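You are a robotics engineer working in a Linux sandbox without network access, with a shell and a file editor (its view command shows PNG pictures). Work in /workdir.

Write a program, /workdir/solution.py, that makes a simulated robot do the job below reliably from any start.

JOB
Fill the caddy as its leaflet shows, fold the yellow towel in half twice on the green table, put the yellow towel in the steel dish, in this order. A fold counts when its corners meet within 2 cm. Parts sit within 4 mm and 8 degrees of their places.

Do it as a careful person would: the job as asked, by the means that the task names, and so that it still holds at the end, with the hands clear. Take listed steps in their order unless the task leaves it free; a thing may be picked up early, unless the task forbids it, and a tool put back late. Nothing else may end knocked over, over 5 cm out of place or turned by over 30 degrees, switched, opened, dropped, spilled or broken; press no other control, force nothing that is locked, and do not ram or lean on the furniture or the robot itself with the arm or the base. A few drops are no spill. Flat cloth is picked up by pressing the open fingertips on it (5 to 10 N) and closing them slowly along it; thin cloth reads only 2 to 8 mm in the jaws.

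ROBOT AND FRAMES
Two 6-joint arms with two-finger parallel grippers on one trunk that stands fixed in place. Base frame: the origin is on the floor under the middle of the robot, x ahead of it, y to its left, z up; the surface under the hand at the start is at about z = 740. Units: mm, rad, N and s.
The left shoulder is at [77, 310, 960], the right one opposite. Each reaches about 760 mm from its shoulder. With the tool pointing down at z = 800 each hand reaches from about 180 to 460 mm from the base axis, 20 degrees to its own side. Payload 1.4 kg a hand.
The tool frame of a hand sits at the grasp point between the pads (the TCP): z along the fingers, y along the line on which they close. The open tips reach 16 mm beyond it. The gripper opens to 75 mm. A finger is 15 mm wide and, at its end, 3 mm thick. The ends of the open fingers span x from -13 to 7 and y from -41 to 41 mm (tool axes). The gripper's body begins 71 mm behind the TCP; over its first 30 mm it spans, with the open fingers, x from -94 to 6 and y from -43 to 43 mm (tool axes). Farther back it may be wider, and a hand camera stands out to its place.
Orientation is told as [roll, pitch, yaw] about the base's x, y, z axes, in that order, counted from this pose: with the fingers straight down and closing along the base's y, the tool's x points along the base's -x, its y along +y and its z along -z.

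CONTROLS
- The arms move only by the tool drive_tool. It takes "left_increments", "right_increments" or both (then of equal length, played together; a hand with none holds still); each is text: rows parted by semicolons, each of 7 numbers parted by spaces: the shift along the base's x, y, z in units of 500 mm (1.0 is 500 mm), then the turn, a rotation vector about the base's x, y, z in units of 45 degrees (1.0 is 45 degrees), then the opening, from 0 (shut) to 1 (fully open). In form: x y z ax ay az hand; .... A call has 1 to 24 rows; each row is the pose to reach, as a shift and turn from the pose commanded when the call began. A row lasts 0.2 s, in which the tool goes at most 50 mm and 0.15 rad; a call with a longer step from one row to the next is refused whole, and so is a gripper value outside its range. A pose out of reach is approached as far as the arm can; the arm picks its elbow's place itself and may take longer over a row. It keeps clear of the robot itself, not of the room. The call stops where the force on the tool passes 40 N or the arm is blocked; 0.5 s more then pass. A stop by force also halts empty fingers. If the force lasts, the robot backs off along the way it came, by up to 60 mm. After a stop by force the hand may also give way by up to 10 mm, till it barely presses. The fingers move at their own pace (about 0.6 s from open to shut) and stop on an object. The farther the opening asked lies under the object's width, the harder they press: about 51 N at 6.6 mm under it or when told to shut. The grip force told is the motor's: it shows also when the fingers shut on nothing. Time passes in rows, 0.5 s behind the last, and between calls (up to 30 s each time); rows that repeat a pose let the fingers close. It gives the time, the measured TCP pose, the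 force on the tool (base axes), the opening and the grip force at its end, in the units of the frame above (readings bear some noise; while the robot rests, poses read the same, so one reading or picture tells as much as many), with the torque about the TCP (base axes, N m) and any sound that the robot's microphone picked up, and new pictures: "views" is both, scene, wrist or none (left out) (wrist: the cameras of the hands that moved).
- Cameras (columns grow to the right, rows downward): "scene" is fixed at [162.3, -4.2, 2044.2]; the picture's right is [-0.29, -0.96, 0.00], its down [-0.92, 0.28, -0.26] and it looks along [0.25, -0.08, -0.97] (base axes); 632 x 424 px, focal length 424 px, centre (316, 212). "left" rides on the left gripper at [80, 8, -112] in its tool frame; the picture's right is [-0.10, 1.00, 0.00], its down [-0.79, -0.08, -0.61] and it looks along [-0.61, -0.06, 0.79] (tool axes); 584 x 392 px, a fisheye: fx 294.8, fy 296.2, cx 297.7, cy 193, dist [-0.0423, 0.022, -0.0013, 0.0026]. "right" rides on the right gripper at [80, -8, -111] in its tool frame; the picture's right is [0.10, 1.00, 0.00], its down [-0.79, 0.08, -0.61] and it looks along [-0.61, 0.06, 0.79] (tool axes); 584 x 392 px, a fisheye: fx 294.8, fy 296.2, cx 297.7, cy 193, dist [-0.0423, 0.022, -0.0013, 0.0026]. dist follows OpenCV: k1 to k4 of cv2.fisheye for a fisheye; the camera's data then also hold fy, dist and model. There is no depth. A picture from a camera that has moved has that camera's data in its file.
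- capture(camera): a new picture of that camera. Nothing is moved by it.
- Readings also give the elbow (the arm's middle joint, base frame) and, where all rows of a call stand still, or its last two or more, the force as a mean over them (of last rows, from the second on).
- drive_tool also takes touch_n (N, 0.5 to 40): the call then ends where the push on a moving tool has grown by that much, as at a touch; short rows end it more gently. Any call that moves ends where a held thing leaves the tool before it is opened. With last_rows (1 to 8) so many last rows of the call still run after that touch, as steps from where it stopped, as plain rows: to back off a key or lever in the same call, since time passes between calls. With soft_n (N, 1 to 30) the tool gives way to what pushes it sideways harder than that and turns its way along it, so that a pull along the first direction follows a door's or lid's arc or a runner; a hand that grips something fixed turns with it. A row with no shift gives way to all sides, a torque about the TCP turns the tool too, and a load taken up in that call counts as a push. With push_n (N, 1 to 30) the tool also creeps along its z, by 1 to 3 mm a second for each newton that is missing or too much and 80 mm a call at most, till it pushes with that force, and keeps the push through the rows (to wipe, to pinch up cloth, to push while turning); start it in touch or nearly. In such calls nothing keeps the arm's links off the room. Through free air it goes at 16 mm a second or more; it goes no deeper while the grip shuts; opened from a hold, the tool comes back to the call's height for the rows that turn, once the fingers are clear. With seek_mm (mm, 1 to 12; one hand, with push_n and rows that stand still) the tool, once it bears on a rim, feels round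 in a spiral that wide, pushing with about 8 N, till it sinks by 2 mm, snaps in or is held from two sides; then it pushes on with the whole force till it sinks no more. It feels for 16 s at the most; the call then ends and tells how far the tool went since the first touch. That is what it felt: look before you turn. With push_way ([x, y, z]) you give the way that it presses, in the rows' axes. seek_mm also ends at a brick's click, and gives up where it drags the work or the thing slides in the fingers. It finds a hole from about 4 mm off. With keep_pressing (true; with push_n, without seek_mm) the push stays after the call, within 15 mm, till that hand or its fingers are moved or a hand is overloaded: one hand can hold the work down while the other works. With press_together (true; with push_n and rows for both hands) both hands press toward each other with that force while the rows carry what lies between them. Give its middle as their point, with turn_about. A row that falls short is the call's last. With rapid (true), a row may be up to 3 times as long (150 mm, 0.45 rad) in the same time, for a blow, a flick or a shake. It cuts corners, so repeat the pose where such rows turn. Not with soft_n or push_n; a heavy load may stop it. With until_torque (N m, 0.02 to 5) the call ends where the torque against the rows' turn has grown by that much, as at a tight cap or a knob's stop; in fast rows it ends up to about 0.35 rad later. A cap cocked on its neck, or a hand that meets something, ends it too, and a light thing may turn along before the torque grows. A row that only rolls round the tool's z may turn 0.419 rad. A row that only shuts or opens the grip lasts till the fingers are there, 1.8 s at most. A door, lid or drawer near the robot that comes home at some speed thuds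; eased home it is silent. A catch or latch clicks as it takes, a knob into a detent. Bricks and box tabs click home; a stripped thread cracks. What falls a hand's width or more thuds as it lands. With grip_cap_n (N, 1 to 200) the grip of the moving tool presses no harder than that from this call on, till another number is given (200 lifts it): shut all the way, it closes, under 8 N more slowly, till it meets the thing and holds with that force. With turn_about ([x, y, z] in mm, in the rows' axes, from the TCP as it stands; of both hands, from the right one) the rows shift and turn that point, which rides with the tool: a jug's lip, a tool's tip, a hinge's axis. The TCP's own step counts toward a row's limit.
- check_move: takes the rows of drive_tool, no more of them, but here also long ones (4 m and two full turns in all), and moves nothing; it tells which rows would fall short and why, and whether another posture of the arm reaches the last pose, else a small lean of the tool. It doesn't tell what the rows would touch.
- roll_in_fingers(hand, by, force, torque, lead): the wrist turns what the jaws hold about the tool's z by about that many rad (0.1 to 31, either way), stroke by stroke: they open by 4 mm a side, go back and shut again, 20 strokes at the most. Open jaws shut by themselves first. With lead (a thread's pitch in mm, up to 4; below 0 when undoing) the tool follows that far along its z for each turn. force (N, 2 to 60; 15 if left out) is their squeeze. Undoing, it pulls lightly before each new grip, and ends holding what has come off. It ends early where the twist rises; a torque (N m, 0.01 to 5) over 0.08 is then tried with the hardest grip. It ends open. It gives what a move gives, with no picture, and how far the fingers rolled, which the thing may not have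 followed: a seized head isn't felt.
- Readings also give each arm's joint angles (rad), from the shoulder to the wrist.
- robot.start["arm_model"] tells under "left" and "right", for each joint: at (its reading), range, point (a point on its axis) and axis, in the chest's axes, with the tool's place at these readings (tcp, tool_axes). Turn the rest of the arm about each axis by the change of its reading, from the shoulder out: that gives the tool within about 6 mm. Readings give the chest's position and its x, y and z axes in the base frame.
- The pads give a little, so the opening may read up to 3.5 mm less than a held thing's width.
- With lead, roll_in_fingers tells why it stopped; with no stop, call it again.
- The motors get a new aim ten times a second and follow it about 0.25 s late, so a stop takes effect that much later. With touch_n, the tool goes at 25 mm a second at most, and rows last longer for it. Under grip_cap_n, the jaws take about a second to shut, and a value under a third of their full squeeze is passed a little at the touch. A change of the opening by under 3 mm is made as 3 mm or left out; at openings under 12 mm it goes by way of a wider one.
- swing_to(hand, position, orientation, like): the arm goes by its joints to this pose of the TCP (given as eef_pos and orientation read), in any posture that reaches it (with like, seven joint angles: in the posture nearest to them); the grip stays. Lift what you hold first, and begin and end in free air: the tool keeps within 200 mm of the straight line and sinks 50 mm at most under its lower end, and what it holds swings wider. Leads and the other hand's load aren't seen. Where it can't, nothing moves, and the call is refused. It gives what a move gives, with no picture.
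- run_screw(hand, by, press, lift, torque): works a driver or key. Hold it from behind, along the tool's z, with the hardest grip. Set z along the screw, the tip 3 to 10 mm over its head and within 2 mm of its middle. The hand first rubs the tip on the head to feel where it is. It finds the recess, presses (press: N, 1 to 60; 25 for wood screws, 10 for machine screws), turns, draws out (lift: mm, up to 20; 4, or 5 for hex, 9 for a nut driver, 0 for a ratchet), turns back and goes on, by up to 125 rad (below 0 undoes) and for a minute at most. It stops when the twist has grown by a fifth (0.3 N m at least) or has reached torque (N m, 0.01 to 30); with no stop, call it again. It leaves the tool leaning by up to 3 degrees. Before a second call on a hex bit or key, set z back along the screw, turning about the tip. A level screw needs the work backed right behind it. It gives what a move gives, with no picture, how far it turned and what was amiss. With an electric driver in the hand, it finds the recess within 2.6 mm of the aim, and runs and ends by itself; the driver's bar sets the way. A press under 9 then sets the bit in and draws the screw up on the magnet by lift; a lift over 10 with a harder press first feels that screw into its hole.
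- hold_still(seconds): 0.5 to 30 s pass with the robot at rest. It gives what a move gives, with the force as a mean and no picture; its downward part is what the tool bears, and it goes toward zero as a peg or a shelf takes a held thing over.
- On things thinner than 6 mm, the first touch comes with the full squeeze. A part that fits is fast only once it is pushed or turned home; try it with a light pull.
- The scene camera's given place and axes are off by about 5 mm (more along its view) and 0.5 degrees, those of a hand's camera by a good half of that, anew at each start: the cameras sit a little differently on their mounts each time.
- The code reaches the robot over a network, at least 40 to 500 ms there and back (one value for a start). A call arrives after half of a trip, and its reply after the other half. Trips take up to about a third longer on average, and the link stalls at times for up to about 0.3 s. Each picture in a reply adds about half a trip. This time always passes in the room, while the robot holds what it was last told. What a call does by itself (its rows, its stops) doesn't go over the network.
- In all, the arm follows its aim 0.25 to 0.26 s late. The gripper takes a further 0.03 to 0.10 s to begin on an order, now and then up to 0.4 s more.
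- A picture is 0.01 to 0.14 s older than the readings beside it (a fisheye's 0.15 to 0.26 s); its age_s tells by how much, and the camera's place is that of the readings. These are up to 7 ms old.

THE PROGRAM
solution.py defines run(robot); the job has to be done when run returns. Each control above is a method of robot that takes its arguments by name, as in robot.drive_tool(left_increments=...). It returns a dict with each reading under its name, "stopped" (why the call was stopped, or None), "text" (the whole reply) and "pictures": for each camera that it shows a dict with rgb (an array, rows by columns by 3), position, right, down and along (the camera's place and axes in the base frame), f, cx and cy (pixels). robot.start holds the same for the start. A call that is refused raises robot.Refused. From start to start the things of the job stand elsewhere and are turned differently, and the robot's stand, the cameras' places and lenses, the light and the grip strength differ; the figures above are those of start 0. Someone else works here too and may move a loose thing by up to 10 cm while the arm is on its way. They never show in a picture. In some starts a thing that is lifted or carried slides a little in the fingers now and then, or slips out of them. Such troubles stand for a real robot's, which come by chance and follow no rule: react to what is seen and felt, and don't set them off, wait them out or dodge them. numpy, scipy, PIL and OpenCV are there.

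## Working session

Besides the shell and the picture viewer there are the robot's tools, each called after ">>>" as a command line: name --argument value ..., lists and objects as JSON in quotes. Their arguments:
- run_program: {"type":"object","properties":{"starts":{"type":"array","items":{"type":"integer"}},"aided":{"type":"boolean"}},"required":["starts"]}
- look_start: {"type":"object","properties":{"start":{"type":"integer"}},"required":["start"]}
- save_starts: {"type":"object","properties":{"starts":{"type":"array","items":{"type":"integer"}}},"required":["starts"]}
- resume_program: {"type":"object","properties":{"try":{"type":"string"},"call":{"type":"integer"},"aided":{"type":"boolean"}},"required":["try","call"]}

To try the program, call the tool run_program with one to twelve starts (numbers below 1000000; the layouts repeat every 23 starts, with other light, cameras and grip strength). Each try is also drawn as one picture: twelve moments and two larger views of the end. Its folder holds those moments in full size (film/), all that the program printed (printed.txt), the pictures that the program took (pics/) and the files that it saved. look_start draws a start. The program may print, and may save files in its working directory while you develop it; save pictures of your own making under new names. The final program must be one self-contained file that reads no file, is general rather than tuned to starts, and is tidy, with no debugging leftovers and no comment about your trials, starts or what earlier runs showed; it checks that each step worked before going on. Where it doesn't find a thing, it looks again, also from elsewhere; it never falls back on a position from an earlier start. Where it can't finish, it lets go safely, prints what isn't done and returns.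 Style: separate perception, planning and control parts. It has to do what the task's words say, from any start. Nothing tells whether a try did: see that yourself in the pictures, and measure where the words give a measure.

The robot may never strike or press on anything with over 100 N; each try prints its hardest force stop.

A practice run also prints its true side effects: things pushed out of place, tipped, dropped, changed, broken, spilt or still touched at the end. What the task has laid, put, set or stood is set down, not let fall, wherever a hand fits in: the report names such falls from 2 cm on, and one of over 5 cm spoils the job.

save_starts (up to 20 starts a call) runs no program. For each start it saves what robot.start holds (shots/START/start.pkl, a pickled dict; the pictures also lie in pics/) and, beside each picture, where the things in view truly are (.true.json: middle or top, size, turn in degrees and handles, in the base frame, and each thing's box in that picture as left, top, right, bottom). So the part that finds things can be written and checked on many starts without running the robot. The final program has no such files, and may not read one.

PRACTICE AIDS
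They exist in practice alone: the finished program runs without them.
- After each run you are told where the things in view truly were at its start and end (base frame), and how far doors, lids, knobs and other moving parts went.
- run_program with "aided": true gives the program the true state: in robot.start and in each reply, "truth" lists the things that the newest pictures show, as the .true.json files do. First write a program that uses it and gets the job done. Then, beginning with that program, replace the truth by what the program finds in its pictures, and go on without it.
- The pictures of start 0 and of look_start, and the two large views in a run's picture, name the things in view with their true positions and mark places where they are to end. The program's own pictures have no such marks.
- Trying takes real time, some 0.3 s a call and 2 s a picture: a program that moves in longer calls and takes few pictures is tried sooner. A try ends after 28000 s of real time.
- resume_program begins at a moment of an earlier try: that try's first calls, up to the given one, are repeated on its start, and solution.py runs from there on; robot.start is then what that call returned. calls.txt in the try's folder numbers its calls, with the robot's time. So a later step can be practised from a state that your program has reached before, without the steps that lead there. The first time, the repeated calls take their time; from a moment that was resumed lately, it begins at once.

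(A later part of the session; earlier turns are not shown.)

```bash
cd /workdir; cat src/a_geom.py src/b_calib.py
```

```text
import functools
import itertools
import math

import cv2
import numpy as np
from scipy import ndimage, optimize
from scipy.spatial import distance
from scipy.spatial.transform import Rotation

# ======================================================================================
# Geometry
# ======================================================================================
SIDES = ("left", "right")
UP = np.array([0.0, 0.0, 1.0])
FINGERS_DOWN = np.diag([-1.0, 1.0, -1.0])


def unit(v):
    v = np.asarray(v, float)
    return v / max(np.linalg.norm(v), 1e-12)


def wrap(angle):
    return (angle + math.pi) % (2 * math.pi) - math.pi


def skew(v):
    return np.array([[0.0, -v[2], v[1]], [v[2], 0.0, -v[0]], [-v[1], v[0], 0.0]])


def rot(vector):
    """Rotation matrix of a rotation vector."""
    angle = math.sqrt(vector[0] ** 2 + vector[1] ** 2 + vector[2] ** 2)
    if angle < 1e-12:
        return np.eye(3)
    k = skew(np.asarray(vector, float) / angle)
    return np.eye(3) + math.sin(angle) * k + (1 - math.cos(angle)) * (k @ k)


def rotvec(matrix):
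    return cv2.Rodrigues(np.ascontiguousarray(matrix))[0].ravel()


def rot_z(angle):
    return rot((0.0, 0.0, angle))


def heading(angle):
    return np.array([math.cos(angle), math.sin(angle), 0.0])


def bearing(v):
    return math.atan2(v[1], v[0])


def at_height(point, z):
    return np.array([point[0], point[1], z], float)


def hand_axes(yaw, tilt=0.0, lean=0.0):
    """Tool axes: fingers down, camera looking along `yaw`, tips tilted that way and leant to its left."""
    return rot_z(yaw) @ rot((lean, 0.0, 0.0)) @ rot((0.0, -tilt, 0.0)) @ FINGERS_DOWN


class Pose:
    """A rigid placement: position p (mm) and axes R (as columns)."""

    def __init__(self, p, R):
        self.p = np.array(p, float)
        self.R = np.array(R, float)

    def __matmul__(self, other):
        return Pose(self.p + self.R @ other.p, self.R @ other.R)

    def inverse(self):
        return Pose(-self.R.T @ self.p, self.R.T)

    def to_world(self, points):
        return np.asarray(points, float) @ self.R.T + self.p

    def to_local(self, points):
        return (np.asarray(points, float) - self.p) @ self.R

    def shifted(self, shift):
        return Pose(self.p + np.asarray(shift, float), self.R)

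    def nudged(self, twist):
        """Shifted by twist[:3] and turned about its own origin by twist[3:], both in world axes."""
        return Pose(self.p + twist[:3], rot(twist[3:6]) @ self.R)

    def twist_to(self, other):
        return np.concatenate([other.p - self.p, rotvec(other.R @ self.R.T)])

    def toward(self, other, share):
        return self.nudged(self.twist_to(other) * share)


class Kinematics:
    """Forward and inverse kinematics of one arm, built from the robot's own arm model."""

    MOVING = (0, 1, 3, 4, 5, 6)
    SQUARE = np.array([0.0, 0.0, math.pi / 2, math.pi / 2, math.pi / 2, 0.0])

    def __init__(self, model, chest):
        pick = list(self.MOVING)
        self.limits = np.array(model["range"], float)[pick]
        self.zero = np.array(model["at"], float)[pick]
        self.axes = np.array([unit(a) for a in np.array(model["axis"], float)[pick]])
        self.points = np.array(model["point"], float)[pick] + chest
        self.tool = Pose(np.array(model["tcp"]) + chest,
                         Rotation.from_matrix(np.array(model["tool_axes"]).T).as_matrix())
        self.tool, self.points, self.axes = self.chain(self.SQUARE)
        self.axes = np.round(self.axes)
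        self.tool.R = FINGERS_DOWN.copy()
        self.zero = self.SQUARE
        self.base = self.points[0]
        self.upper = (self.points[2] - self.points[1])[[0, 2]]
        self.fore = (self.points[3] - self.points[2])[[0, 2]]
        self.drop = self.points[3][2] - self.points[4][2]
        self.wrist_in_tool = self.tool.to_local(at_height(self.points[5], self.points[4][2]))

    def chain(self, q):
        """The tool's pose, with a point on each joint's axis and that axis."""
        R, p = np.eye(3), np.zeros(3)
        points, axes = [], []
        for axis, point, turn in zip(self.axes, self.points, np.asarray(q) - self.zero):
            points.append(R @ point + p)
            axes.append(R @ axis)
            step = rot(axis * turn)
            p = p + R @ (point - step @ point)
            R = R @ step
        return Pose(R @ self.tool.p + p, R @ self.tool.R), np.array(points), np.array(axes)

    def forward(self, q):
        return self.chain(q)[0]

    def inverse(self, pose):
        """Elbow-up joint angles and their least margin to any limit (negative: out of reach)."""
        wrist = pose.to_world(self.wrist_in_tool)
        azimuth = bearing(wrist - self.base)
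        R = rot_z(-azimuth) @ pose.R
        z = R[:, 2]
        side = math.asin(min(1.0, max(-1.0, z[1])))
        pitch = math.atan2(-z[0], -z[2])
        rest = (rot((0.0, pitch, 0.0)) @ rot((side, 0.0, 0.0))).T @ R @ FINGERS_DOWN.T
        roll = math.atan2(rest[1, 0], rest[0, 0])
        out = math.hypot(*(wrist - self.base)[:2]) - (self.points[1][0] - self.base[0])
        u = out + self.drop * math.sin(pitch)
        v = wrist[2] - self.points[1][2] + self.drop * math.cos(pitch)
        a, b, c = math.hypot(*self.upper), math.hypot(*self.fore), math.hypot(u, v)
        stretch = (a + b - 6.0 - c) / 60.0
        c = min(max(c, abs(a - b) + 1.0), a + b - 1e-6)
        inner = math.acos((a * a + c * c - b * b) / (2 * a * c))
        bend = math.pi - math.acos((a * a + b * b - c * c) / (2 * a * b))
        shoulder = math.atan2(u, v) - inner - math.atan2(*self.upper)
        elbow = bend - (math.atan2(*self.fore) - math.atan2(*self.upper))
        q = self.SQUARE + np.array([azimuth * self.axes[0][2], shoulder, elbow, pitch - shoulder - elbow,
                                    side * self.axes[4][0], roll * self.axes[5][2]])
        return q, min(stretch, float(np.min(q - self.limits[:, 0])), float(np.min(self.limits[:, 1] - q)))

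    def margin(self, pose):
        return self.inverse(pose)[1]

    def azimuth(self, point):
        return bearing(np.asarray(point)[:2] - self.base[:2])


class Camera:
    """A pinhole or fisheye camera; the axes of its pose are the picture's right, down and along."""

    def __init__(self, picture, pose=None):
        self.picture = picture
        axes = np.array([picture["right"], picture["down"], picture["along"]], float).T
        self.pose = pose or Pose(picture["position"], Rotation.from_matrix(axes).as_matrix())
        self.focal = np.array([picture["f"], picture.get("fy", picture["f"])], float)
        self.centre = np.array([picture["cx"], picture["cy"]], float)
        self.dist = np.array(picture["dist"], float) if picture.get("model") == "fisheye" else None
        self.height, self.width = picture["rgb"].shape[:2]

    def at(self, pose):
        return Camera(self.picture, pose)

    def _bend(self, theta):
        t2, k = theta * theta, self.dist
        return theta * (1 + t2 * (k[0] + t2 * (k[1] + t2 * (k[2] + t2 * k[3]))))

    def project_local(self, local):
        if self.dist is None:
            return local[..., :2] / np.maximum(local[..., 2:], 1e-6) * self.focal + self.centre
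        across = np.maximum(np.hypot(local[..., 0], local[..., 1]), 1e-9)
        scale = self._bend(np.minimum(np.arctan2(across, local[..., 2]), 1.6)) / across
        return local[..., :2] * scale[..., None] * self.focal + self.centre

    def project(self, points):
        return self.project_local(self.pose.to_local(points))

    def local_rays(self, pixels):
        flat = (np.asarray(pixels, float) - self.centre) / self.focal
        size = np.maximum(np.linalg.norm(flat, axis=-1), 1e-9)
        if self.dist is None:
            theta = np.arctan(size)
        else:
            table = np.linspace(0.0, 1.6, 800)
            theta = np.interp(size, self._bend(table), table)
        return np.concatenate([flat * (np.sin(theta) / size)[..., None], np.cos(theta)[..., None]], axis=-1)

    def rays(self, pixels):
        return self.local_rays(pixels) @ self.pose.R.T

    def on_plane(self, pixels, z):
        rays = self.rays(pixels)
        reach = (z - self.pose.p[2]) / np.minimum(rays[..., 2], -1e-3)
        return self.pose.p + rays * reach[..., None]
from a_geom import *  # build: drop

# ======================================================================================
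# Perception: pictures and edges
# ======================================================================================
TABLE_Z = 740.0
TABLE_HALF = np.array([360.0, 600.0])
TABLE_RGB = np.array([103.0, 130.0, 112.0])
LENS_RADIUS = 305.0

# A finger in its tool frame: thickness along the edge that faces the camera, and the far edge.
FINGER_Z = np.array([14.0, 8.0, 0.0, -8.0, -16.0, -24.0, -32.0, -40.0, -48.0, -56.0, -68.0])
FINGER_THICK = np.array([1.8, 2.8, 4.1, 5.2, 7.0, 10.2, 13.3, 16.4, 19.5, 23.0, 25.0])
FINGER_FAR_Z = np.array([16.0, 10.0, 0.0, -10.0, -20.0, -30.0, -42.0, -56.0, -68.0])
FINGER_FAR_X = np.array([-6.0, -10.8, -19.0, -25.2, -31.6, -37.7, -60.0, -98.0, -100.0])
FINGER_TIP = 16.0


def finger_thickness(z):
    return np.interp(-np.asarray(z, float), -FINGER_Z, FINGER_THICK)


def finger_far_edge(z):
    return np.interp(-np.asarray(z, float), -FINGER_FAR_Z, FINGER_FAR_X)


def sample(image, pixels):
    """Bilinear samples of a float image; NaN outside it."""
    shape = pixels.shape[:-1]
    flat = np.asarray(pixels, np.float32).reshape(-1, 2)
    count = len(flat)
    grid = np.zeros((count // 1024 + 1, 1024, 2), np.float32)
    grid.reshape(-1, 2)[:count] = flat
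    values = cv2.remap(image, grid, None, cv2.INTER_LINEAR, borderValue=(np.nan,) * 4)
    return values.reshape((-1,) + image.shape[2:])[:count].reshape(shape + image.shape[2:])


def greenness(rgb):
    return rgb[..., 1] - 0.5 * (rgb[..., 0] + rgb[..., 2])


def is_table(rgb):
    r, g, b = rgb[..., 0], rgb[..., 1], rgb[..., 2]
    return (g > 1.09 * r) & (g > 1.02 * b) & (g < 1.55 * r) & (g < 1.42 * b) & (g > 45)


def balanced(rgb):
    """The picture with exposure and colour cast evened out against the green table."""
    rgb = rgb.astype(np.float32)
    soft = cv2.blur(rgb, (5, 5))[::3, ::3]
    r, g, b = soft[..., 0], soft[..., 1], soft[..., 2]
    table = (g > 1.1 * r) & (g > 0.95 * b) & (g < 1.6 * r) & (g > 30)
    if table.sum() < 150:
        return rgb
    return rgb * (TABLE_RGB / np.median(soft[table], axis=0)).astype(np.float32)


class Curve:
    """Points along an outline, with its direction and the way out of the thing at each."""

    def __init__(self, points, along, outward):
        self.points = np.asarray(points, float)
        self.along = np.broadcast_to(np.asarray(along, float), self.points.shape)
        self.outward = np.broadcast_to(np.asarray(outward, float), self.points.shape)

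    @staticmethod
    def join(curves):
        return Curve(*(np.vstack([getattr(c, name) for c in curves]) for name in ("points", "along", "outward")))

    @staticmethod
    def line(start, end, outward, spacing):
        count = max(2, int(np.linalg.norm(np.subtract(end, start)) / spacing))
        return Curve(np.linspace(start, end, count), unit(np.subtract(end, start)), outward)

    @staticmethod
    def circle(centre, radius, count, sign=1.0):
        angles = np.linspace(0, 2 * math.pi, count, endpoint=False)
        spokes = np.stack([np.cos(angles), np.sin(angles), 0 * angles], axis=1)
        return Curve(np.asarray(centre) + radius * spokes, np.cross(UP, spokes), sign * spokes)

    def placed(self, pose):
        return Curve(pose.to_world(self.points), self.along @ pose.R.T, self.outward @ pose.R.T)

    def in_picture(self, camera):
        """Pixels of the points, and the picture's unit normals that lead out of the thing."""
        pixels = camera.project(self.points)
        along = camera.project(self.points + 0.3 * self.along) - pixels
        normals = np.stack([along[:, 1], -along[:, 0]], axis=1)
        normals /= np.linalg.norm(normals, axis=1, keepdims=True) + 1e-9
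        side = np.sum((camera.project(self.points + 0.3 * self.outward) - pixels) * normals, axis=1)
        return pixels, normals * np.where(side < 0, -1.0, 1.0)[:, None]


def profiles(image, pixels, normals, offsets):
    """The image across an outline, smoothed a little along it."""
    along = np.stack([-normals[:, 1], normals[:, 0]], axis=1)
    line = pixels[:, None] + normals[:, None] * offsets[:, None]
    return sum(sample(image, line + along[:, None] * k) for k in (-1, 0, 1)) / 3


def peak_offsets(strength, offsets, least, choice=None):
    """Sub-pixel place of the highest peak in each row, and whether it is a sound one."""
    known = np.isfinite(strength)
    strength = np.where(known, strength, 0.0)
    rows = np.arange(len(strength))
    best = np.clip((strength if choice is None else np.nan_to_num(choice)).argmax(axis=1), 2, len(offsets) - 3)
    best += np.stack([strength[rows, best + k] for k in (-1, 0, 1)]).argmax(axis=0) - 1
    before, top, after = (strength[rows, best + k] for k in (-1, 0, 1))
    sound = (top > least) & (top >= before) & (top >= after) & known[rows, best - 1] & known[rows, best + 1]
    shift = 0.5 * (before - after) / np.minimum(before - 2 * top + after, -1e-6)
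    return offsets[best] + np.clip(shift, -1, 1) * (offsets[1] - offsets[0]), sound


def falling_edges(image, pixels, normals, reach, least, inside_over=None):
    """Where the image falls most steeply on the way out across an outline."""
    offsets = np.arange(-reach - 2.0, reach + 2.01, 0.5)
    values = profiles(image, pixels, normals, offsets)
    fall = values[:, :-4] - values[:, 4:]
    choice = None if inside_over is None else fall * np.exp(-np.maximum(inside_over - values[:, :-4], 0) / 30)
    shift, sound = peak_offsets(fall, offsets[2:-2], least, choice)
    return pixels + normals * shift[:, None], sound & (np.isfinite(fall).mean(axis=1) > 0.7)


def robust_fit(residuals, start, information, steps, spread, dilution=1.0, rounds=3):
    """Gauss-Newton with Cauchy weights and a zero-mean prior; gives the state and its covariance."""
    state = np.array(start, float)
    base = residuals(state)
    slopes = np.stack([(residuals(state + step) - base) / step.sum() for step in np.diag(steps)], axis=1)
    origin, errors = state.copy(), base
    for _ in range(rounds):
        weights = 1.0 / (1.0 + (errors / spread) ** 2) ** 1.5 / (spread * dilution) ** 2
        total = slopes.T @ (slopes * weights[:, None]) + information
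        state = state - np.linalg.solve(total, slopes.T @ (weights * errors) + information @ state)
        errors = base + slopes @ (state - origin)
    return state, np.linalg.inv(total), errors


def finger_outline(width):
    """Both fingers' outlines as the hand's own camera sees them, in the tool frame."""
    curves = []
    for sign in (1.0, -1.0):
        z = np.arange(13.0, -47.0, -1.5)
        slope = finger_thickness(z - 0.5) - finger_thickness(z + 0.5)
        points = np.stack([7.0 + (16.0 - z) / 40, sign * (width / 2 + finger_thickness(z)), z], axis=1)
< truncated lines 359-424 >
...==================================================
# Perception: the caddy and the table, and the arms' errors measured against them
# ======================================================================================
CADDY_HALF = np.array([110.0, 56.0])
CADDY_TOP = TABLE_Z + 24.0
CADDY_HOLES = {"bowl": (-66.0, -12.0, 24.25), "brush": (-4.0, 20.0, 16.25), "flask": (44.0, 18.0, 18.75),
               "wax": (-4.0, -30.0, 11.75), "oil": (41.0, -34.0, 12.25), "talc": (87.0, -16.0, 14.55)}


class Grid:
    """A level raster over the table: rows run along the frame's x, columns along its y."""

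    def __init__(self, low, high, cell, frame=None):
        self.low, self.cell = np.array(low, float), float(cell)
        self.frame = frame or Pose(np.zeros(3), np.eye(3))
        self.shape = tuple(int(n) + 1 for n in (np.array(high, float) - self.low) / cell)

    def points(self, z):
        cells = np.stack(np.indices(self.shape), axis=-1)
        return self.place(cells, z)

    def place(self, cells, z):
        flat = self.low + np.asarray(cells, float) * self.cell
        points = self.frame.to_world(np.concatenate([flat, np.zeros(flat.shape[:-1] + (1,))], axis=-1))
        points[..., 2] = z
        return points

    def cells(self, points):
        return (self.frame.to_local(points)[..., :2] - self.low) / self.cell

    def lookup(self, values, points, outside=0.0):
        cells = np.moveaxis(self.cells(points), -1, 0)
        return ndimage.map_coordinates(np.asarray(values, np.float32), cells, order=1, cval=outside)


def caddy_outline(empty):
    curves = [Curve.circle((x, y, 0.0), r, 32, -1.0) for name, (x, y, r) in CADDY_HOLES.items() if name in empty]
    hx, hy = CADDY_HALF
    for sign in (1.0, -1.0):
        curves.append(Curve.line((5 - hx, sign * hy, 0), (hx - 5, sign * hy, 0), (0, sign, 0), 4.5))
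        curves.append(Curve.line((sign * hx, 5 - hy, 0), (sign * hx, hy - 5, 0), (sign, 0, 0), 4.5))
    return Curve.join(curves)


def caddy_pose(state):
    return Pose((state[0], state[1], CADDY_TOP), rot_z(state[2]))


def search_caddy(view, grid, yaws, empty):
    """Best match of the caddy's top within the grid: its score (0 to 1) and (x, y, yaw)."""
    rgb = view.colours(grid.points(CADDY_TOP))
    r, g, b = rgb[..., 0], rgb[..., 1], rgb[..., 2]
    wood = (r > 1.17 * g) & (r > 1.35 * b) & (r > 95)
    layers = [np.where(np.isfinite(r), np.where(wood, 1.0, -1.0), 0.0).astype(np.float32),
              is_table(rgb).astype(np.float32)]
    half = int(140 / grid.cell)
    offsets = np.stack(np.indices((2 * half + 1,) * 2), axis=-1) * grid.cell - half * grid.cell
    best = (-1.0, None)
    for yaw in yaws:
        local = offsets @ rot_z(yaw)[:2, :2]
        beyond = np.max(np.abs(local) - CADDY_HALF, axis=-1)
        top = np.where(beyond < 0, 0.35, 0.0)
        for name, (x, y, radius) in CADDY_HOLES.items():
            gap = np.hypot(local[..., 0] - x, local[..., 1] - y) - radius
            top[(gap < 5) & (beyond < 0)] = 1.0 if name in empty else 0.0
            top[gap < 0] = -1.0 if name in empty else 0.0
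        ring = np.where((beyond > 0) & (beyond < 14), 0.8, 0.0)
        score = sum(cv2.filter2D(layer, -1, kernel.astype(np.float32), borderType=cv2.BORDER_CONSTANT)
                    for layer, kernel in zip(layers, (top - 0.5 * ring, ring - np.maximum(top, 0))))
        score /= np.abs(top).sum() + 1.5 * ring.sum()
        cell = np.unravel_index(score.argmax(), score.shape)
        if score[cell] > best[0]:
            best = (float(score[cell]), np.array([*grid.place(cell, 0.0)[:2], yaw]))
    return best


def table_pose(state):
    return Pose((state[0], state[1], TABLE_Z), rot_z(state[2]))


def table_outline(state):
    hx, hy = TABLE_HALF
    curves = []
    for sign in (1.0, -1.0):
        curves.append(Curve.line((25 - hx, sign * hy, 0), (hx - 25, sign * hy, 0), (0, sign, 0), 11.0))
        curves.append(Curve.line((sign * hx, 25 - hy, 0), (sign * hx, hy - 25, 0), (sign, 0, 0), 11.0))
    return Curve.join(curves).placed(table_pose(state))


def search_table(views):
    """A first guess at the table's (x, y, yaw): where its top covers the green that the views show."""
    best = (-np.inf, None)
    for yaw in np.radians(np.arange(-20.0, 20.1, 2.0)):
        grid = Grid((-100, -1200), (1300, 1000), 10.0, Pose(np.zeros(3), rot_z(yaw)))
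        points = grid.points(TABLE_Z)
        evidence = np.zeros(grid.shape, np.float32)
        for view in views:
            rgb = view.colours(points)
            sight = view.camera.pose.p - points
            steep = np.clip(sight[..., 2] / np.linalg.norm(sight, axis=-1) - 0.25, 0.0, 1.0)
            evidence += np.where(is_table(rgb), 1.0, -0.25) * np.isfinite(rgb[..., 0]) * steep
        size = tuple(int(n) | 1 for n in 2 * TABLE_HALF[::-1] / grid.cell)
        score = cv2.boxFilter(evidence, -1, size, normalize=False, borderType=cv2.BORDER_CONSTANT)
        cell = np.unravel_index(score.argmax(), score.shape)
        if score[cell] > best[0]:
            best = (score[cell], np.array([*grid.place(cell, 0.0)[:2], yaw]))
    return best[1]


class ArmErrors:
    """How a hand's true pose differs from its readings: joint zeros, sag, the base's and the hand's seat."""

    SPREAD = np.array([0.015, 0.015, 0.015, 0.025, 0.03, 0.025] + [0.002, 0.004, 0.008, 0.015]
                      + [5.0, 3.0, 3.0, 0.005, 0.012] + [1.5, 1.5, 1.5, 0.005, 0.005, 0.015])
    TYPICAL = np.array([0.0, 0.008, 0.008, -0.025, 0.0, 0.0] + [0.0] * 4 + [-4.0, 0, 0, 0, -0.02] + [0.0] * 6)
    SIZE = len(SPREAD)
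    PLAY = math.radians(0.1)

    def __init__(self, kinematics):
        self.kinematics = kinematics

    def loads(self, q):
        """Rough gravity torques (N m) on the four joints that sag."""
        tool, points, axes = self.kinematics.chain(q)
        masses = ((1, (points[1] + points[2]) / 2, 1.0), (2, (points[2] + points[3]) / 2, 0.9),
                  (3, points[3], 0.4), (4, (points[3] + points[5]) / 2, 0.4), (5, tool.to_world((-35, 0, -100)), 0.7))
        return np.array([sum(-0.0098 * mass * ((centre - points[j])[1] * axes[j][0] - (centre - points[j])[0] * axes[j][1])
                             for link, centre, mass in masses if link >= j) for j in range(1, 5)]), tool

    def true_tool(self, read, q, state):
        loads, nominal = self.loads(q)
        bent = q + state[:6]
        bent[1:5] += state[6:10] * loads
        base = Pose(self.kinematics.base, np.eye(3))
        seat = base.nudged(np.array([*state[10:15], 0.0])) @ base.inverse()
        return seat @ self.kinematics.forward(bent) @ nominal.inverse() @ read @ Pose(state[15:18], rot(state[18:21]))

    def slopes(self, q, point):
        """Twist of the hand about `point` for each unit of the state."""
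        tool, points, axes = self.kinematics.chain(q)
        joints = np.vstack([np.cross(axes, point - points).T, axes.T])
        eye, none = np.eye(3), np.zeros((3, 3))
        base_turn = np.vstack([np.cross(eye, point - self.kinematics.base).T, eye])[:, :2]
        hand_turn = np.vstack([np.cross(tool.R.T, point - tool.p).T, tool.R])
        return np.hstack([joints, joints[:, 1:5] * self.loads(q)[0], np.vstack([eye, none]), base_turn,
                          np.vstack([tool.R, none]), hand_turn])


class Calibration:
    """A Kalman filter over both arms' errors and the poses of the table and the caddy."""

    TABLE = slice(2 * ArmErrors.SIZE, 2 * ArmErrors.SIZE + 3)
    CADDY = slice(2 * ArmErrors.SIZE + 3, 2 * ArmErrors.SIZE + 6)
    STEPS = np.array([0.01] * 3 + [1e-4] * 3 + [0.01, 0.01, 1e-4] * 2)

    def __init__(self, kinematics):
        self.errors = {side: ArmErrors(kinematics[side]) for side in SIDES}
        self.slices = {side: slice(k * ArmErrors.SIZE, (k + 1) * ArmErrors.SIZE) for k, side in enumerate(SIDES)}
        self.state = np.concatenate([ArmErrors.TYPICAL, ArmErrors.TYPICAL, np.zeros(6)])
        self.covariance = np.diag(np.concatenate([ArmErrors.SPREAD, ArmErrors.SPREAD, np.ones(6)]) ** 2)
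        self.mounts = {}
        self.has_table = self.has_caddy = False

    @property
    def caddy(self):
        return caddy_pose(self.state[self.CADDY])

    @property
    def table(self):
        return table_pose(self.state[self.TABLE])

    def inside_table(self, points):
        """How far inside the table's edges the points lie."""
        return np.min(TABLE_HALF - np.abs(self.table.to_local(points)[..., :2]), axis=-1)

    def _restart(self, part, values, spread):
        self.state[part] = values
        self.covariance[part, :] = self.covariance[:, part] = 0.0
        self.covariance[part, part] = np.diag(np.square(spread))

    def set_table(self, values):
        self._restart(self.TABLE, values, (30.0, 30.0, 0.05))
        self.has_table = True

    def set_caddy(self, values):
        self._restart(self.CADDY, values, (25.0, 25.0, 0.1))
        self.has_caddy = True

    def loosen_caddy(self, shift):
        self.covariance[self.CADDY, self.CADDY] += np.diag(np.square((shift, shift, shift / 100)))

    def true_tool(self, side, read, q):
        return self.errors[side].true_tool(read, q, self.state[self.slices[side]])

    def reading_for(self, side, wanted):
        """The pose that the arm must read for its hand truly to be at `wanted`."""
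        read = wanted
        for _ in range(2):
            true = self.true_tool(side, read, self.errors[side].kinematics.inverse(read)[0])
            read = wanted @ true.inverse() @ read
        return read

    def place(self, view):
        """Give the view the pose that the arm's model predicts."""
        view.tool = self.true_tool(view.side, view.tool_read, view.q)
        view.camera = view.camera.at(view.tool @ self.mounts[view.side])
        view.slack = Pose(np.zeros(3), np.eye(3))

    def _prior(self, view):
        slopes = self.errors[view.side].slopes(view.q, view.camera.pose.p)
        link = np.zeros((12, len(self.state)))
        link[:6, self.slices[view.side]] = slopes
        link[6:, self.TABLE.start:] = np.eye(6)
        prior = link @ self.covariance @ link.T
        prior[:6, :6] += slopes[:, :6] @ slopes[:, :6].T * ArmErrors.PLAY ** 2 + np.diag([0.1] * 3 + [1e-7] * 3)
        return link, prior

    def _scene(self, view, local, outline):
        camera = view.camera.at(view.camera.pose.nudged(local[:6]))
        caddy = outline.placed(caddy_pose(self.state[self.CADDY] + local[9:]))
        return camera, Curve.join([caddy, table_outline(self.state[self.TABLE] + local[6:9])])

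    def _match(self, view, prior, guess, outline, hidden, with_caddy):
        """Fit the outlines to the picture: the local state, its covariance, and the caddy's seen and matched points."""
        count = len(outline.points)
        red, green = np.ascontiguousarray(view.rgb[..., 0]), greenness(view.rgb)
        local, covariance, information = guess, prior, np.linalg.inv(prior)
        seen = matched = 0
        for caddy_reach, table_reach, spread in ((7, 0, 2.0), (4, 30, 1.5), (3, 14, 1.0), (2, 5, 0.5), (2, 2, 0.3)):
            camera, curve = self._scene(view, local, outline)
            pixels, normals = curve.in_picture(camera)
            sight = curve.points - camera.pose.p
            length = np.linalg.norm(sight, axis=1)
            usable = np.isfinite(sample(red, pixels)) & ~hidden(camera.pose.p, curve.points)
            usable &= (-sight[:, 2] > 0.25 * length) & (length < 750)
            usable[:count] &= with_caddy
            usable[count:] &= (np.sum(sight * curve.outward, axis=1)[count:] > 3.0) & self.has_table & (table_reach > 0)
            on_caddy = falling_edges(red, pixels[:count], normals[:count], caddy_reach, 14.0)
            on_table = falling_edges(green, pixels[count:], normals[count:], max(table_reach, 2), 8.0)
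            edges, sound = (np.concatenate(pair) for pair in zip(on_caddy, on_table))
            sound[count:] &= is_table(sample(view.rgb, edges[count:] - 3 * normals[count:]))
            sound[count:] &= sample(green, edges[count:] + 3 * normals[count:]) < 7
            sound &= usable
            if sound.sum() < 8:
                continue
            widths = np.where(np.arange(len(sound)) < count, spread, 1.5 * spread + table_reach / 6)[sound]

            def residuals(state):
                camera, curve = self._scene(view, state, outline)
                return np.sum((camera.project(curve.points[sound]) - edges[sound]) * normals[sound], axis=1)

            local, covariance, errors = robust_fit(residuals, local, information, self.STEPS, widths, 2.5, 4)
            seen, matched = usable[:count].sum(), np.sum(np.abs(errors[:sound[:count].sum()]) < 0.7)
        return local, covariance, seen, matched

    def absorb(self, view, empty, hidden):
        """Refine the view's pose and learn from it. Tells whether the caddy was seen (None: not in view)."""
        self.place(view)
        outline = caddy_outline(empty)
        guess, found = np.zeros(12), None
        link, prior = self._prior(view)
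        points = self.caddy.to_world(outline.points)
        in_view = np.isfinite(view.colours(points)[:, 0]) & ~hidden(view.camera.pose.p, points)
        sight = self.caddy.p - view.camera.pose.p
        if self.has_caddy and in_view.sum() >= 50 and -sight[2] > 0.3 * np.linalg.norm(sight):
            shift = np.hstack([np.eye(3), -skew(sight)])[:2] @ np.eye(12)[:6] - np.eye(12)[9:11]
            doubt = math.sqrt(np.trace(shift @ prior @ shift.T))
            if doubt > 2.5:
                reach = min(3.5 * doubt, 60.0) + 140
                grid = Grid(self.caddy.p[:2] - reach, self.caddy.p[:2] + reach, 2.0)
                turns = np.linspace(-1, 1, 7) * 2 * math.sqrt(prior[5, 5] + prior[11, 11])
                place = search_caddy(view, grid, self.state[self.CADDY][2] + turns, empty)[1]
                shift = np.vstack([shift, np.eye(12)[5] - np.eye(12)[11]])
                miss = self.state[self.CADDY] - place
                guess = prior @ shift.T @ np.linalg.solve(shift @ prior @ shift.T + np.diag((1.0, 1.0, 4e-4)), miss)
            local, covariance, seen, matched = self._match(view, prior, guess, outline, hidden, True)
            found = matched >= max(30, 0.5 * seen) and local @ np.linalg.solve(prior, local) < 60
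        if not found:
            local, covariance, _, _ = self._match(view, prior, np.zeros(12), outline, hidden, False)
            if local @ np.linalg.solve(prior, local) > 40:
                return found
        refined = view.camera.pose.nudged(local[:6])
        gain = self.covariance @ link.T @ np.linalg.inv(prior)
        self.state += gain @ local
        self.covariance -= gain @ (prior - covariance) @ gain.T
        self.place(view)
        view.slack = view.camera.pose @ refined.inverse()
        view.camera = view.camera.at(refined)
        view.tool = refined @ self.mounts[view.side].inverse()
        return found
```

```bash
cd /workdir; sed -n 135,215p src/b_calib.py; cat src/c_things.py src/d_towel.py
```

```text
    return state, np.linalg.inv(total), errors


def finger_outline(width):
    """Both fingers' outlines as the hand's own camera sees them, in the tool frame."""
    curves = []
    for sign in (1.0, -1.0):
        z = np.arange(13.0, -47.0, -1.5)
        slope = finger_thickness(z - 0.5) - finger_thickness(z + 0.5)
        points = np.stack([7.0 + (16.0 - z) / 40, sign * (width / 2 + finger_thickness(z)), z], axis=1)
        curves.append(Curve(points, np.stack([0 * z, sign * slope, 0 * z - 1], axis=1), (0, sign, 0)))
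        curves.append(Curve([(7.0, sign * (width / 2 + t), 13.5) for t in (0.9, 1.2, 1.5)], (0, 1, 0), UP))
        if width > 30:
            z = np.arange(9.0, -29.0, -1.5)
            points = np.stack([finger_far_edge(z), 0 * z + sign * width / 2, z], axis=1)
            curves.append(Curve(points, (-0.7, 0, -1), (0, -sign, 0)))
    return Curve.join(curves)


def hand_shadow(camera, width):
    """Pixels that the hand itself covers, or that lie outside the lens; `camera` is in the tool frame."""
    mask = np.zeros((camera.height, camera.width), np.uint8)
    solids = [[(x, y, z) for x in (-94, -40, 7) for y in np.linspace(-50, 50, 7) for z in (-70, -90, -140)],
              [(x, y, z) for x in (-40, 7) for y in np.linspace(-48, 48, 7) for z in (-56, -70)]]
    for sign in (1.0, -1.0):
        for levels in ((16.0, 8.0, 0.0, -10.0), (-10.0, -25.0, -42.0, -56.0, -68.0)):
            solids.append([(x, sign * (width / 2 + t), z) for z in levels
                           for x, t in ((7.5, 0.0), (7.5, finger_thickness(z)), (finger_far_edge(z), 0.0))])
    for solid in solids:
        pixels = np.round(camera.project(np.array(solid, float))).astype(np.int32)
        cv2.fillConvexPoly(mask, cv2.convexHull(pixels), 1)
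    rows, columns = np.ogrid[:camera.height, :camera.width]
    outside = np.hypot(columns - camera.centre[0], rows - camera.centre[1]) > LENS_RADIUS
    return (cv2.dilate(mask, np.ones((5, 5), np.uint8)) > 0) | outside


class View:
    """A hand camera's picture (NaN where the hand hides the scene) and where it was taken from."""

    def __init__(self, side, picture, tool_read, q, width):
        self.side, self.tool_read, self.q, self.width = side, tool_read, q, width
        self.camera = Camera(picture)
        self.whole = balanced(picture["rgb"])
        self.rgb = self.whole
        self.tool = tool_read
        self.slack = Pose(np.zeros(3), np.eye(3))

    def mask_hand(self, mount):
        self.rgb = self.whole.copy()
        self.rgb[hand_shadow(self.camera.at(mount), self.width)] = np.nan

    def colours(self, points):
        return sample(self.rgb, self.camera.project(points))


def measure_mount(views, nominal):
    """The camera's true place on the hand, from the fingers' outlines in its pictures."""
    spread = np.array([3.0, 3.0, 3.0, 0.004, 0.004, 0.004])
    state = np.zeros(6)
    for reach in (14.0, 8.0, 4.0, 2.5, 2.0):
        found = []
        for view in views:
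            outline = finger_outline(view.width)
            pixels, normals = outline.in_picture(view.camera.at(nominal.nudged(state)))
            edges, sound = falling_edges(-view.whole[..., 1], pixels, normals, reach, 15.0, inside_over=-75.0)
            found.append((outline.points[sound], edges[sound], normals[sound]))
        points, edges, normals = (np.vstack(part) for part in zip(*found))

        def residuals(twist):
            return np.sum((views[0].camera.at(nominal.nudged(twist)).project(points) - edges) * normals, axis=1)

        state = robust_fit(residuals, state, np.diag(spread ** -2), spread / 100, max(0.3, reach / 4), 2.0)[0]
    return nominal.nudged(state)


# ======================================================================================
# Perception: the caddy and the table, and the arms' errors measured against them
# ======================================================================================
CADDY_HALF = np.array([110.0, 56.0])
CADDY_TOP = TABLE_Z + 24.0
CADDY_HOLES = {"bowl": (-66.0, -12.0, 24.25), "brush": (-4.0, 20.0, 16.25), "flask": (44.0, 18.0, 18.75),
from b_calib import *  # build: drop

# ======================================================================================
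# Perception: solid things on the table
# ======================================================================================


class Block:
    """A convex solid, given by the normals of its faces and their distances from the pose's origin."""

    def __init__(self, pose, normals, distances):
        self.pose, self.normals, self.distances = pose, np.array(normals, float), np.array(distances, float)

    @staticmethod
    def box(pose, half):
        return Block(pose, np.vstack([np.eye(3), -np.eye(3)]), np.tile(half, 2))

    def distance(self, points):
        return np.max(self.pose.to_local(points) @ self.normals.T - self.distances, axis=-1)


class Post:
    """An upright round solid on the table, given by its radius at several heights."""

    def __init__(self, centre, profile):
        self.centre = at_height(centre, TABLE_Z)
        self.heights, self.radii = np.array(profile, float).T

    def distance(self, points):
        offset = np.asarray(points) - self.centre
        across = np.hypot(offset[..., 0], offset[..., 1]) - np.interp(offset[..., 2], self.heights, self.radii)
        above = offset[..., 2] - self.heights[-1]
        return np.where((across > 0) & (above > 0), np.hypot(across, above), np.maximum(across, above))
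from c_things import *  # build: drop

# ======================================================================================
# Perception: the towel
# ======================================================================================
CLOTH_Z = TABLE_Z + 3.0


def is_towel(rgb):
    r, g, b = rgb[..., 0], rgb[..., 1], rgb[..., 2]
    return (g > 1.6 * b) & (g > 0.74 * r) & (g < 1.04 * r) & (r > 25)


def fit_line(points):
    """A point on the best straight line through the points, its direction and their scatter about it."""
    middle = points.mean(axis=0)
    values, vectors = np.linalg.eigh((points - middle).T @ (points - middle) / len(points))
    direction = vectors[:, -1] * (np.sign(vectors[:, -1] @ (points[-1] - points[0])) or 1.0)
    return middle, direction, math.sqrt(max(values[-2], 0.0))


def crossing(first, second):
    """Where two level lines (point, direction) meet."""
    (p, u), (q, v) = first[:2], second[:2]
    return p + u * np.cross(q - p, v)[2] / (np.cross(u, v)[2] + 1e-9)


class Corner:
    """A corner of the outline; `ahead` leaves it anticlockwise along the outline and `behind` clockwise."""

    def __init__(self, point, ahead, behind, flaw, index):
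        self.point, self.ahead, self.behind, self.flaw, self.index = point, ahead, behind, flaw, index
        self.inward = unit(ahead + behind)


class TowelMap:
    """The towel's outline on the table, put together from views."""

    STEP = 2.0

    def __init__(self, middle, half=450.0, cell=2.0, z=CLOTH_Z):
        self.grid, self.z = Grid(np.asarray(middle)[:2] - half, np.asarray(middle)[:2] + half, cell), z
        self.points = self.grid.points(z)
        self.rgb = np.full(self.points.shape, np.nan, np.float32)
        self.quality = np.zeros(self.grid.shape)
        self.bare = np.zeros(self.grid.shape, bool)
        self.mask = self.bare.copy()
        self.outline = np.zeros((0, 3))
        self.eyes = []

    def add(self, view, hidden=None):
        rgb = view.colours(self.points)
        sight = view.camera.pose.p - self.points
        length = np.linalg.norm(sight, axis=-1)
        quality = np.where(np.isfinite(rgb[..., 0]), (sight[..., 2] / length) ** 3 * 300.0 / (length + 300.0), 0.0)
        if hidden is not None:
            quality[hidden(view.camera.pose.p, self.points)] = 0.0
        better = quality > self.quality
        self.rgb[better], self.quality[better] = rgb[better], quality[better]
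        self.bare |= ndimage.binary_erosion(is_table(rgb) & (quality > 0.1))
        self.eyes.append(view.camera.pose.p)
        self._trace()

    def _trace(self):
        mask = ndimage.binary_closing(is_towel(self.rgb) & ~self.bare, iterations=2)
        labels, count = ndimage.label(ndimage.binary_opening(mask))
        sizes = np.bincount(labels.ravel())[1:] * self.grid.cell ** 2
        if count == 0 or sizes.max() < 1500.0:
            self.mask, self.outline = np.zeros_like(mask), np.zeros((0, 3))
            return
        self.mask = ndimage.binary_fill_holes(ndimage.binary_dilation(labels == sizes.argmax() + 1) & mask)
        fine = cv2.resize(cv2.GaussianBlur(self.mask.astype(np.float32), (0, 0), 0.7), None, fx=2, fy=2)
        contours = cv2.findContours((fine > 0.42).astype(np.uint8), cv2.RETR_EXTERNAL, cv2.CHAIN_APPROX_NONE)[0]
        points = self.grid.place(max(contours, key=len)[:, 0, ::-1] / 2.0 - 0.25, self.z)
        points = ndimage.gaussian_filter1d(points, 1.0, axis=0, mode="wrap")
        points = points[::-1] if np.cross(points, np.roll(points, -1, axis=0))[:, 2].sum() < 0 else points
        run = np.concatenate([[0.0], np.cumsum(np.linalg.norm(np.diff(points, axis=0), axis=1))])
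        self.outline = np.stack([np.interp(np.arange(0.0, run[-1], self.STEP), run, axis) for axis in points.T], 1)

    @property
    def area(self):
        return self.mask.sum() * self.grid.cell ** 2

    @property
    def middle(self):
        return self.points[self.mask].mean(axis=0)

    def doubtful(self, least=0.2):
        """Points of the outline next to which the table has not been seen well."""
        near = ndimage.minimum_filter(self.quality, 7)
        return self.outline[self.grid.lookup(near, self.outline) < least]

    def stretch(self, index, first, last):
        """The outline from `first` to `last` mm onward from the point with this index."""
        steps = np.arange(round(first / self.STEP), round(last / self.STEP), 1 if last > first else -1)
        return self.outline[(index + steps) % len(self.outline)]

    def corners(self):
        """The outline's convex corners, those most like a flat, free corner of the cloth first."""
        if len(self.outline) < 60:
            return []
        ahead, behind = (np.roll(self.outline, k, axis=0) - self.outline for k in (-10, 10))
        angles = np.arctan2(np.cross(ahead, behind)[:, 2], np.sum(ahead * behind, axis=1)) % (2 * math.pi)
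        peaks = (angles == ndimage.minimum_filter1d(angles, 17, mode="wrap")) & (angles < 2.5)
        shade = np.nan_to_num(self.rgb[..., 0])
        seen = ndimage.minimum_filter(self.quality, 5) > 0.05
        corners = []
        for index in np.flatnonzero(peaks):
            lines = [fit_line(self.stretch(index, sign * 6.0, sign * 46.0)) for sign in (1.0, -1.0)]
            point, angle = crossing(*lines), math.acos(np.clip(lines[0][1] @ lines[1][1], -1.0, 1.0))
            blunt = np.linalg.norm(self.stretch(index, -10.0, 10.0) - point, axis=1).min()
            point = point if blunt < 8.0 else self.outline[index]
            patch = point + np.array([a * lines[0][1] + b * lines[1][1]
                                      for a in range(7, 46, 4) for b in range(7, 46, 4) if a + b < 62])
            tones = self.grid.lookup(shade, patch)
            flaw = ((angle - math.pi / 2) / 0.3) ** 2 + (max(blunt - 2.0, 0.0) / 3.0) ** 2
            flaw += (lines[0][2] ** 2 + lines[1][2] ** 2) / 1.2 ** 2 + (tones.std() / (tones.mean() + 1) / 0.1) ** 2
            if self.grid.lookup(seen, self.stretch(index, -20.0, 20.0)).min() > 0.5:
                corners.append(Corner(point, lines[0][1], lines[1][1], math.sqrt(flaw), index))
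        return sorted(corners, key=lambda corner: corner.flaw)
```

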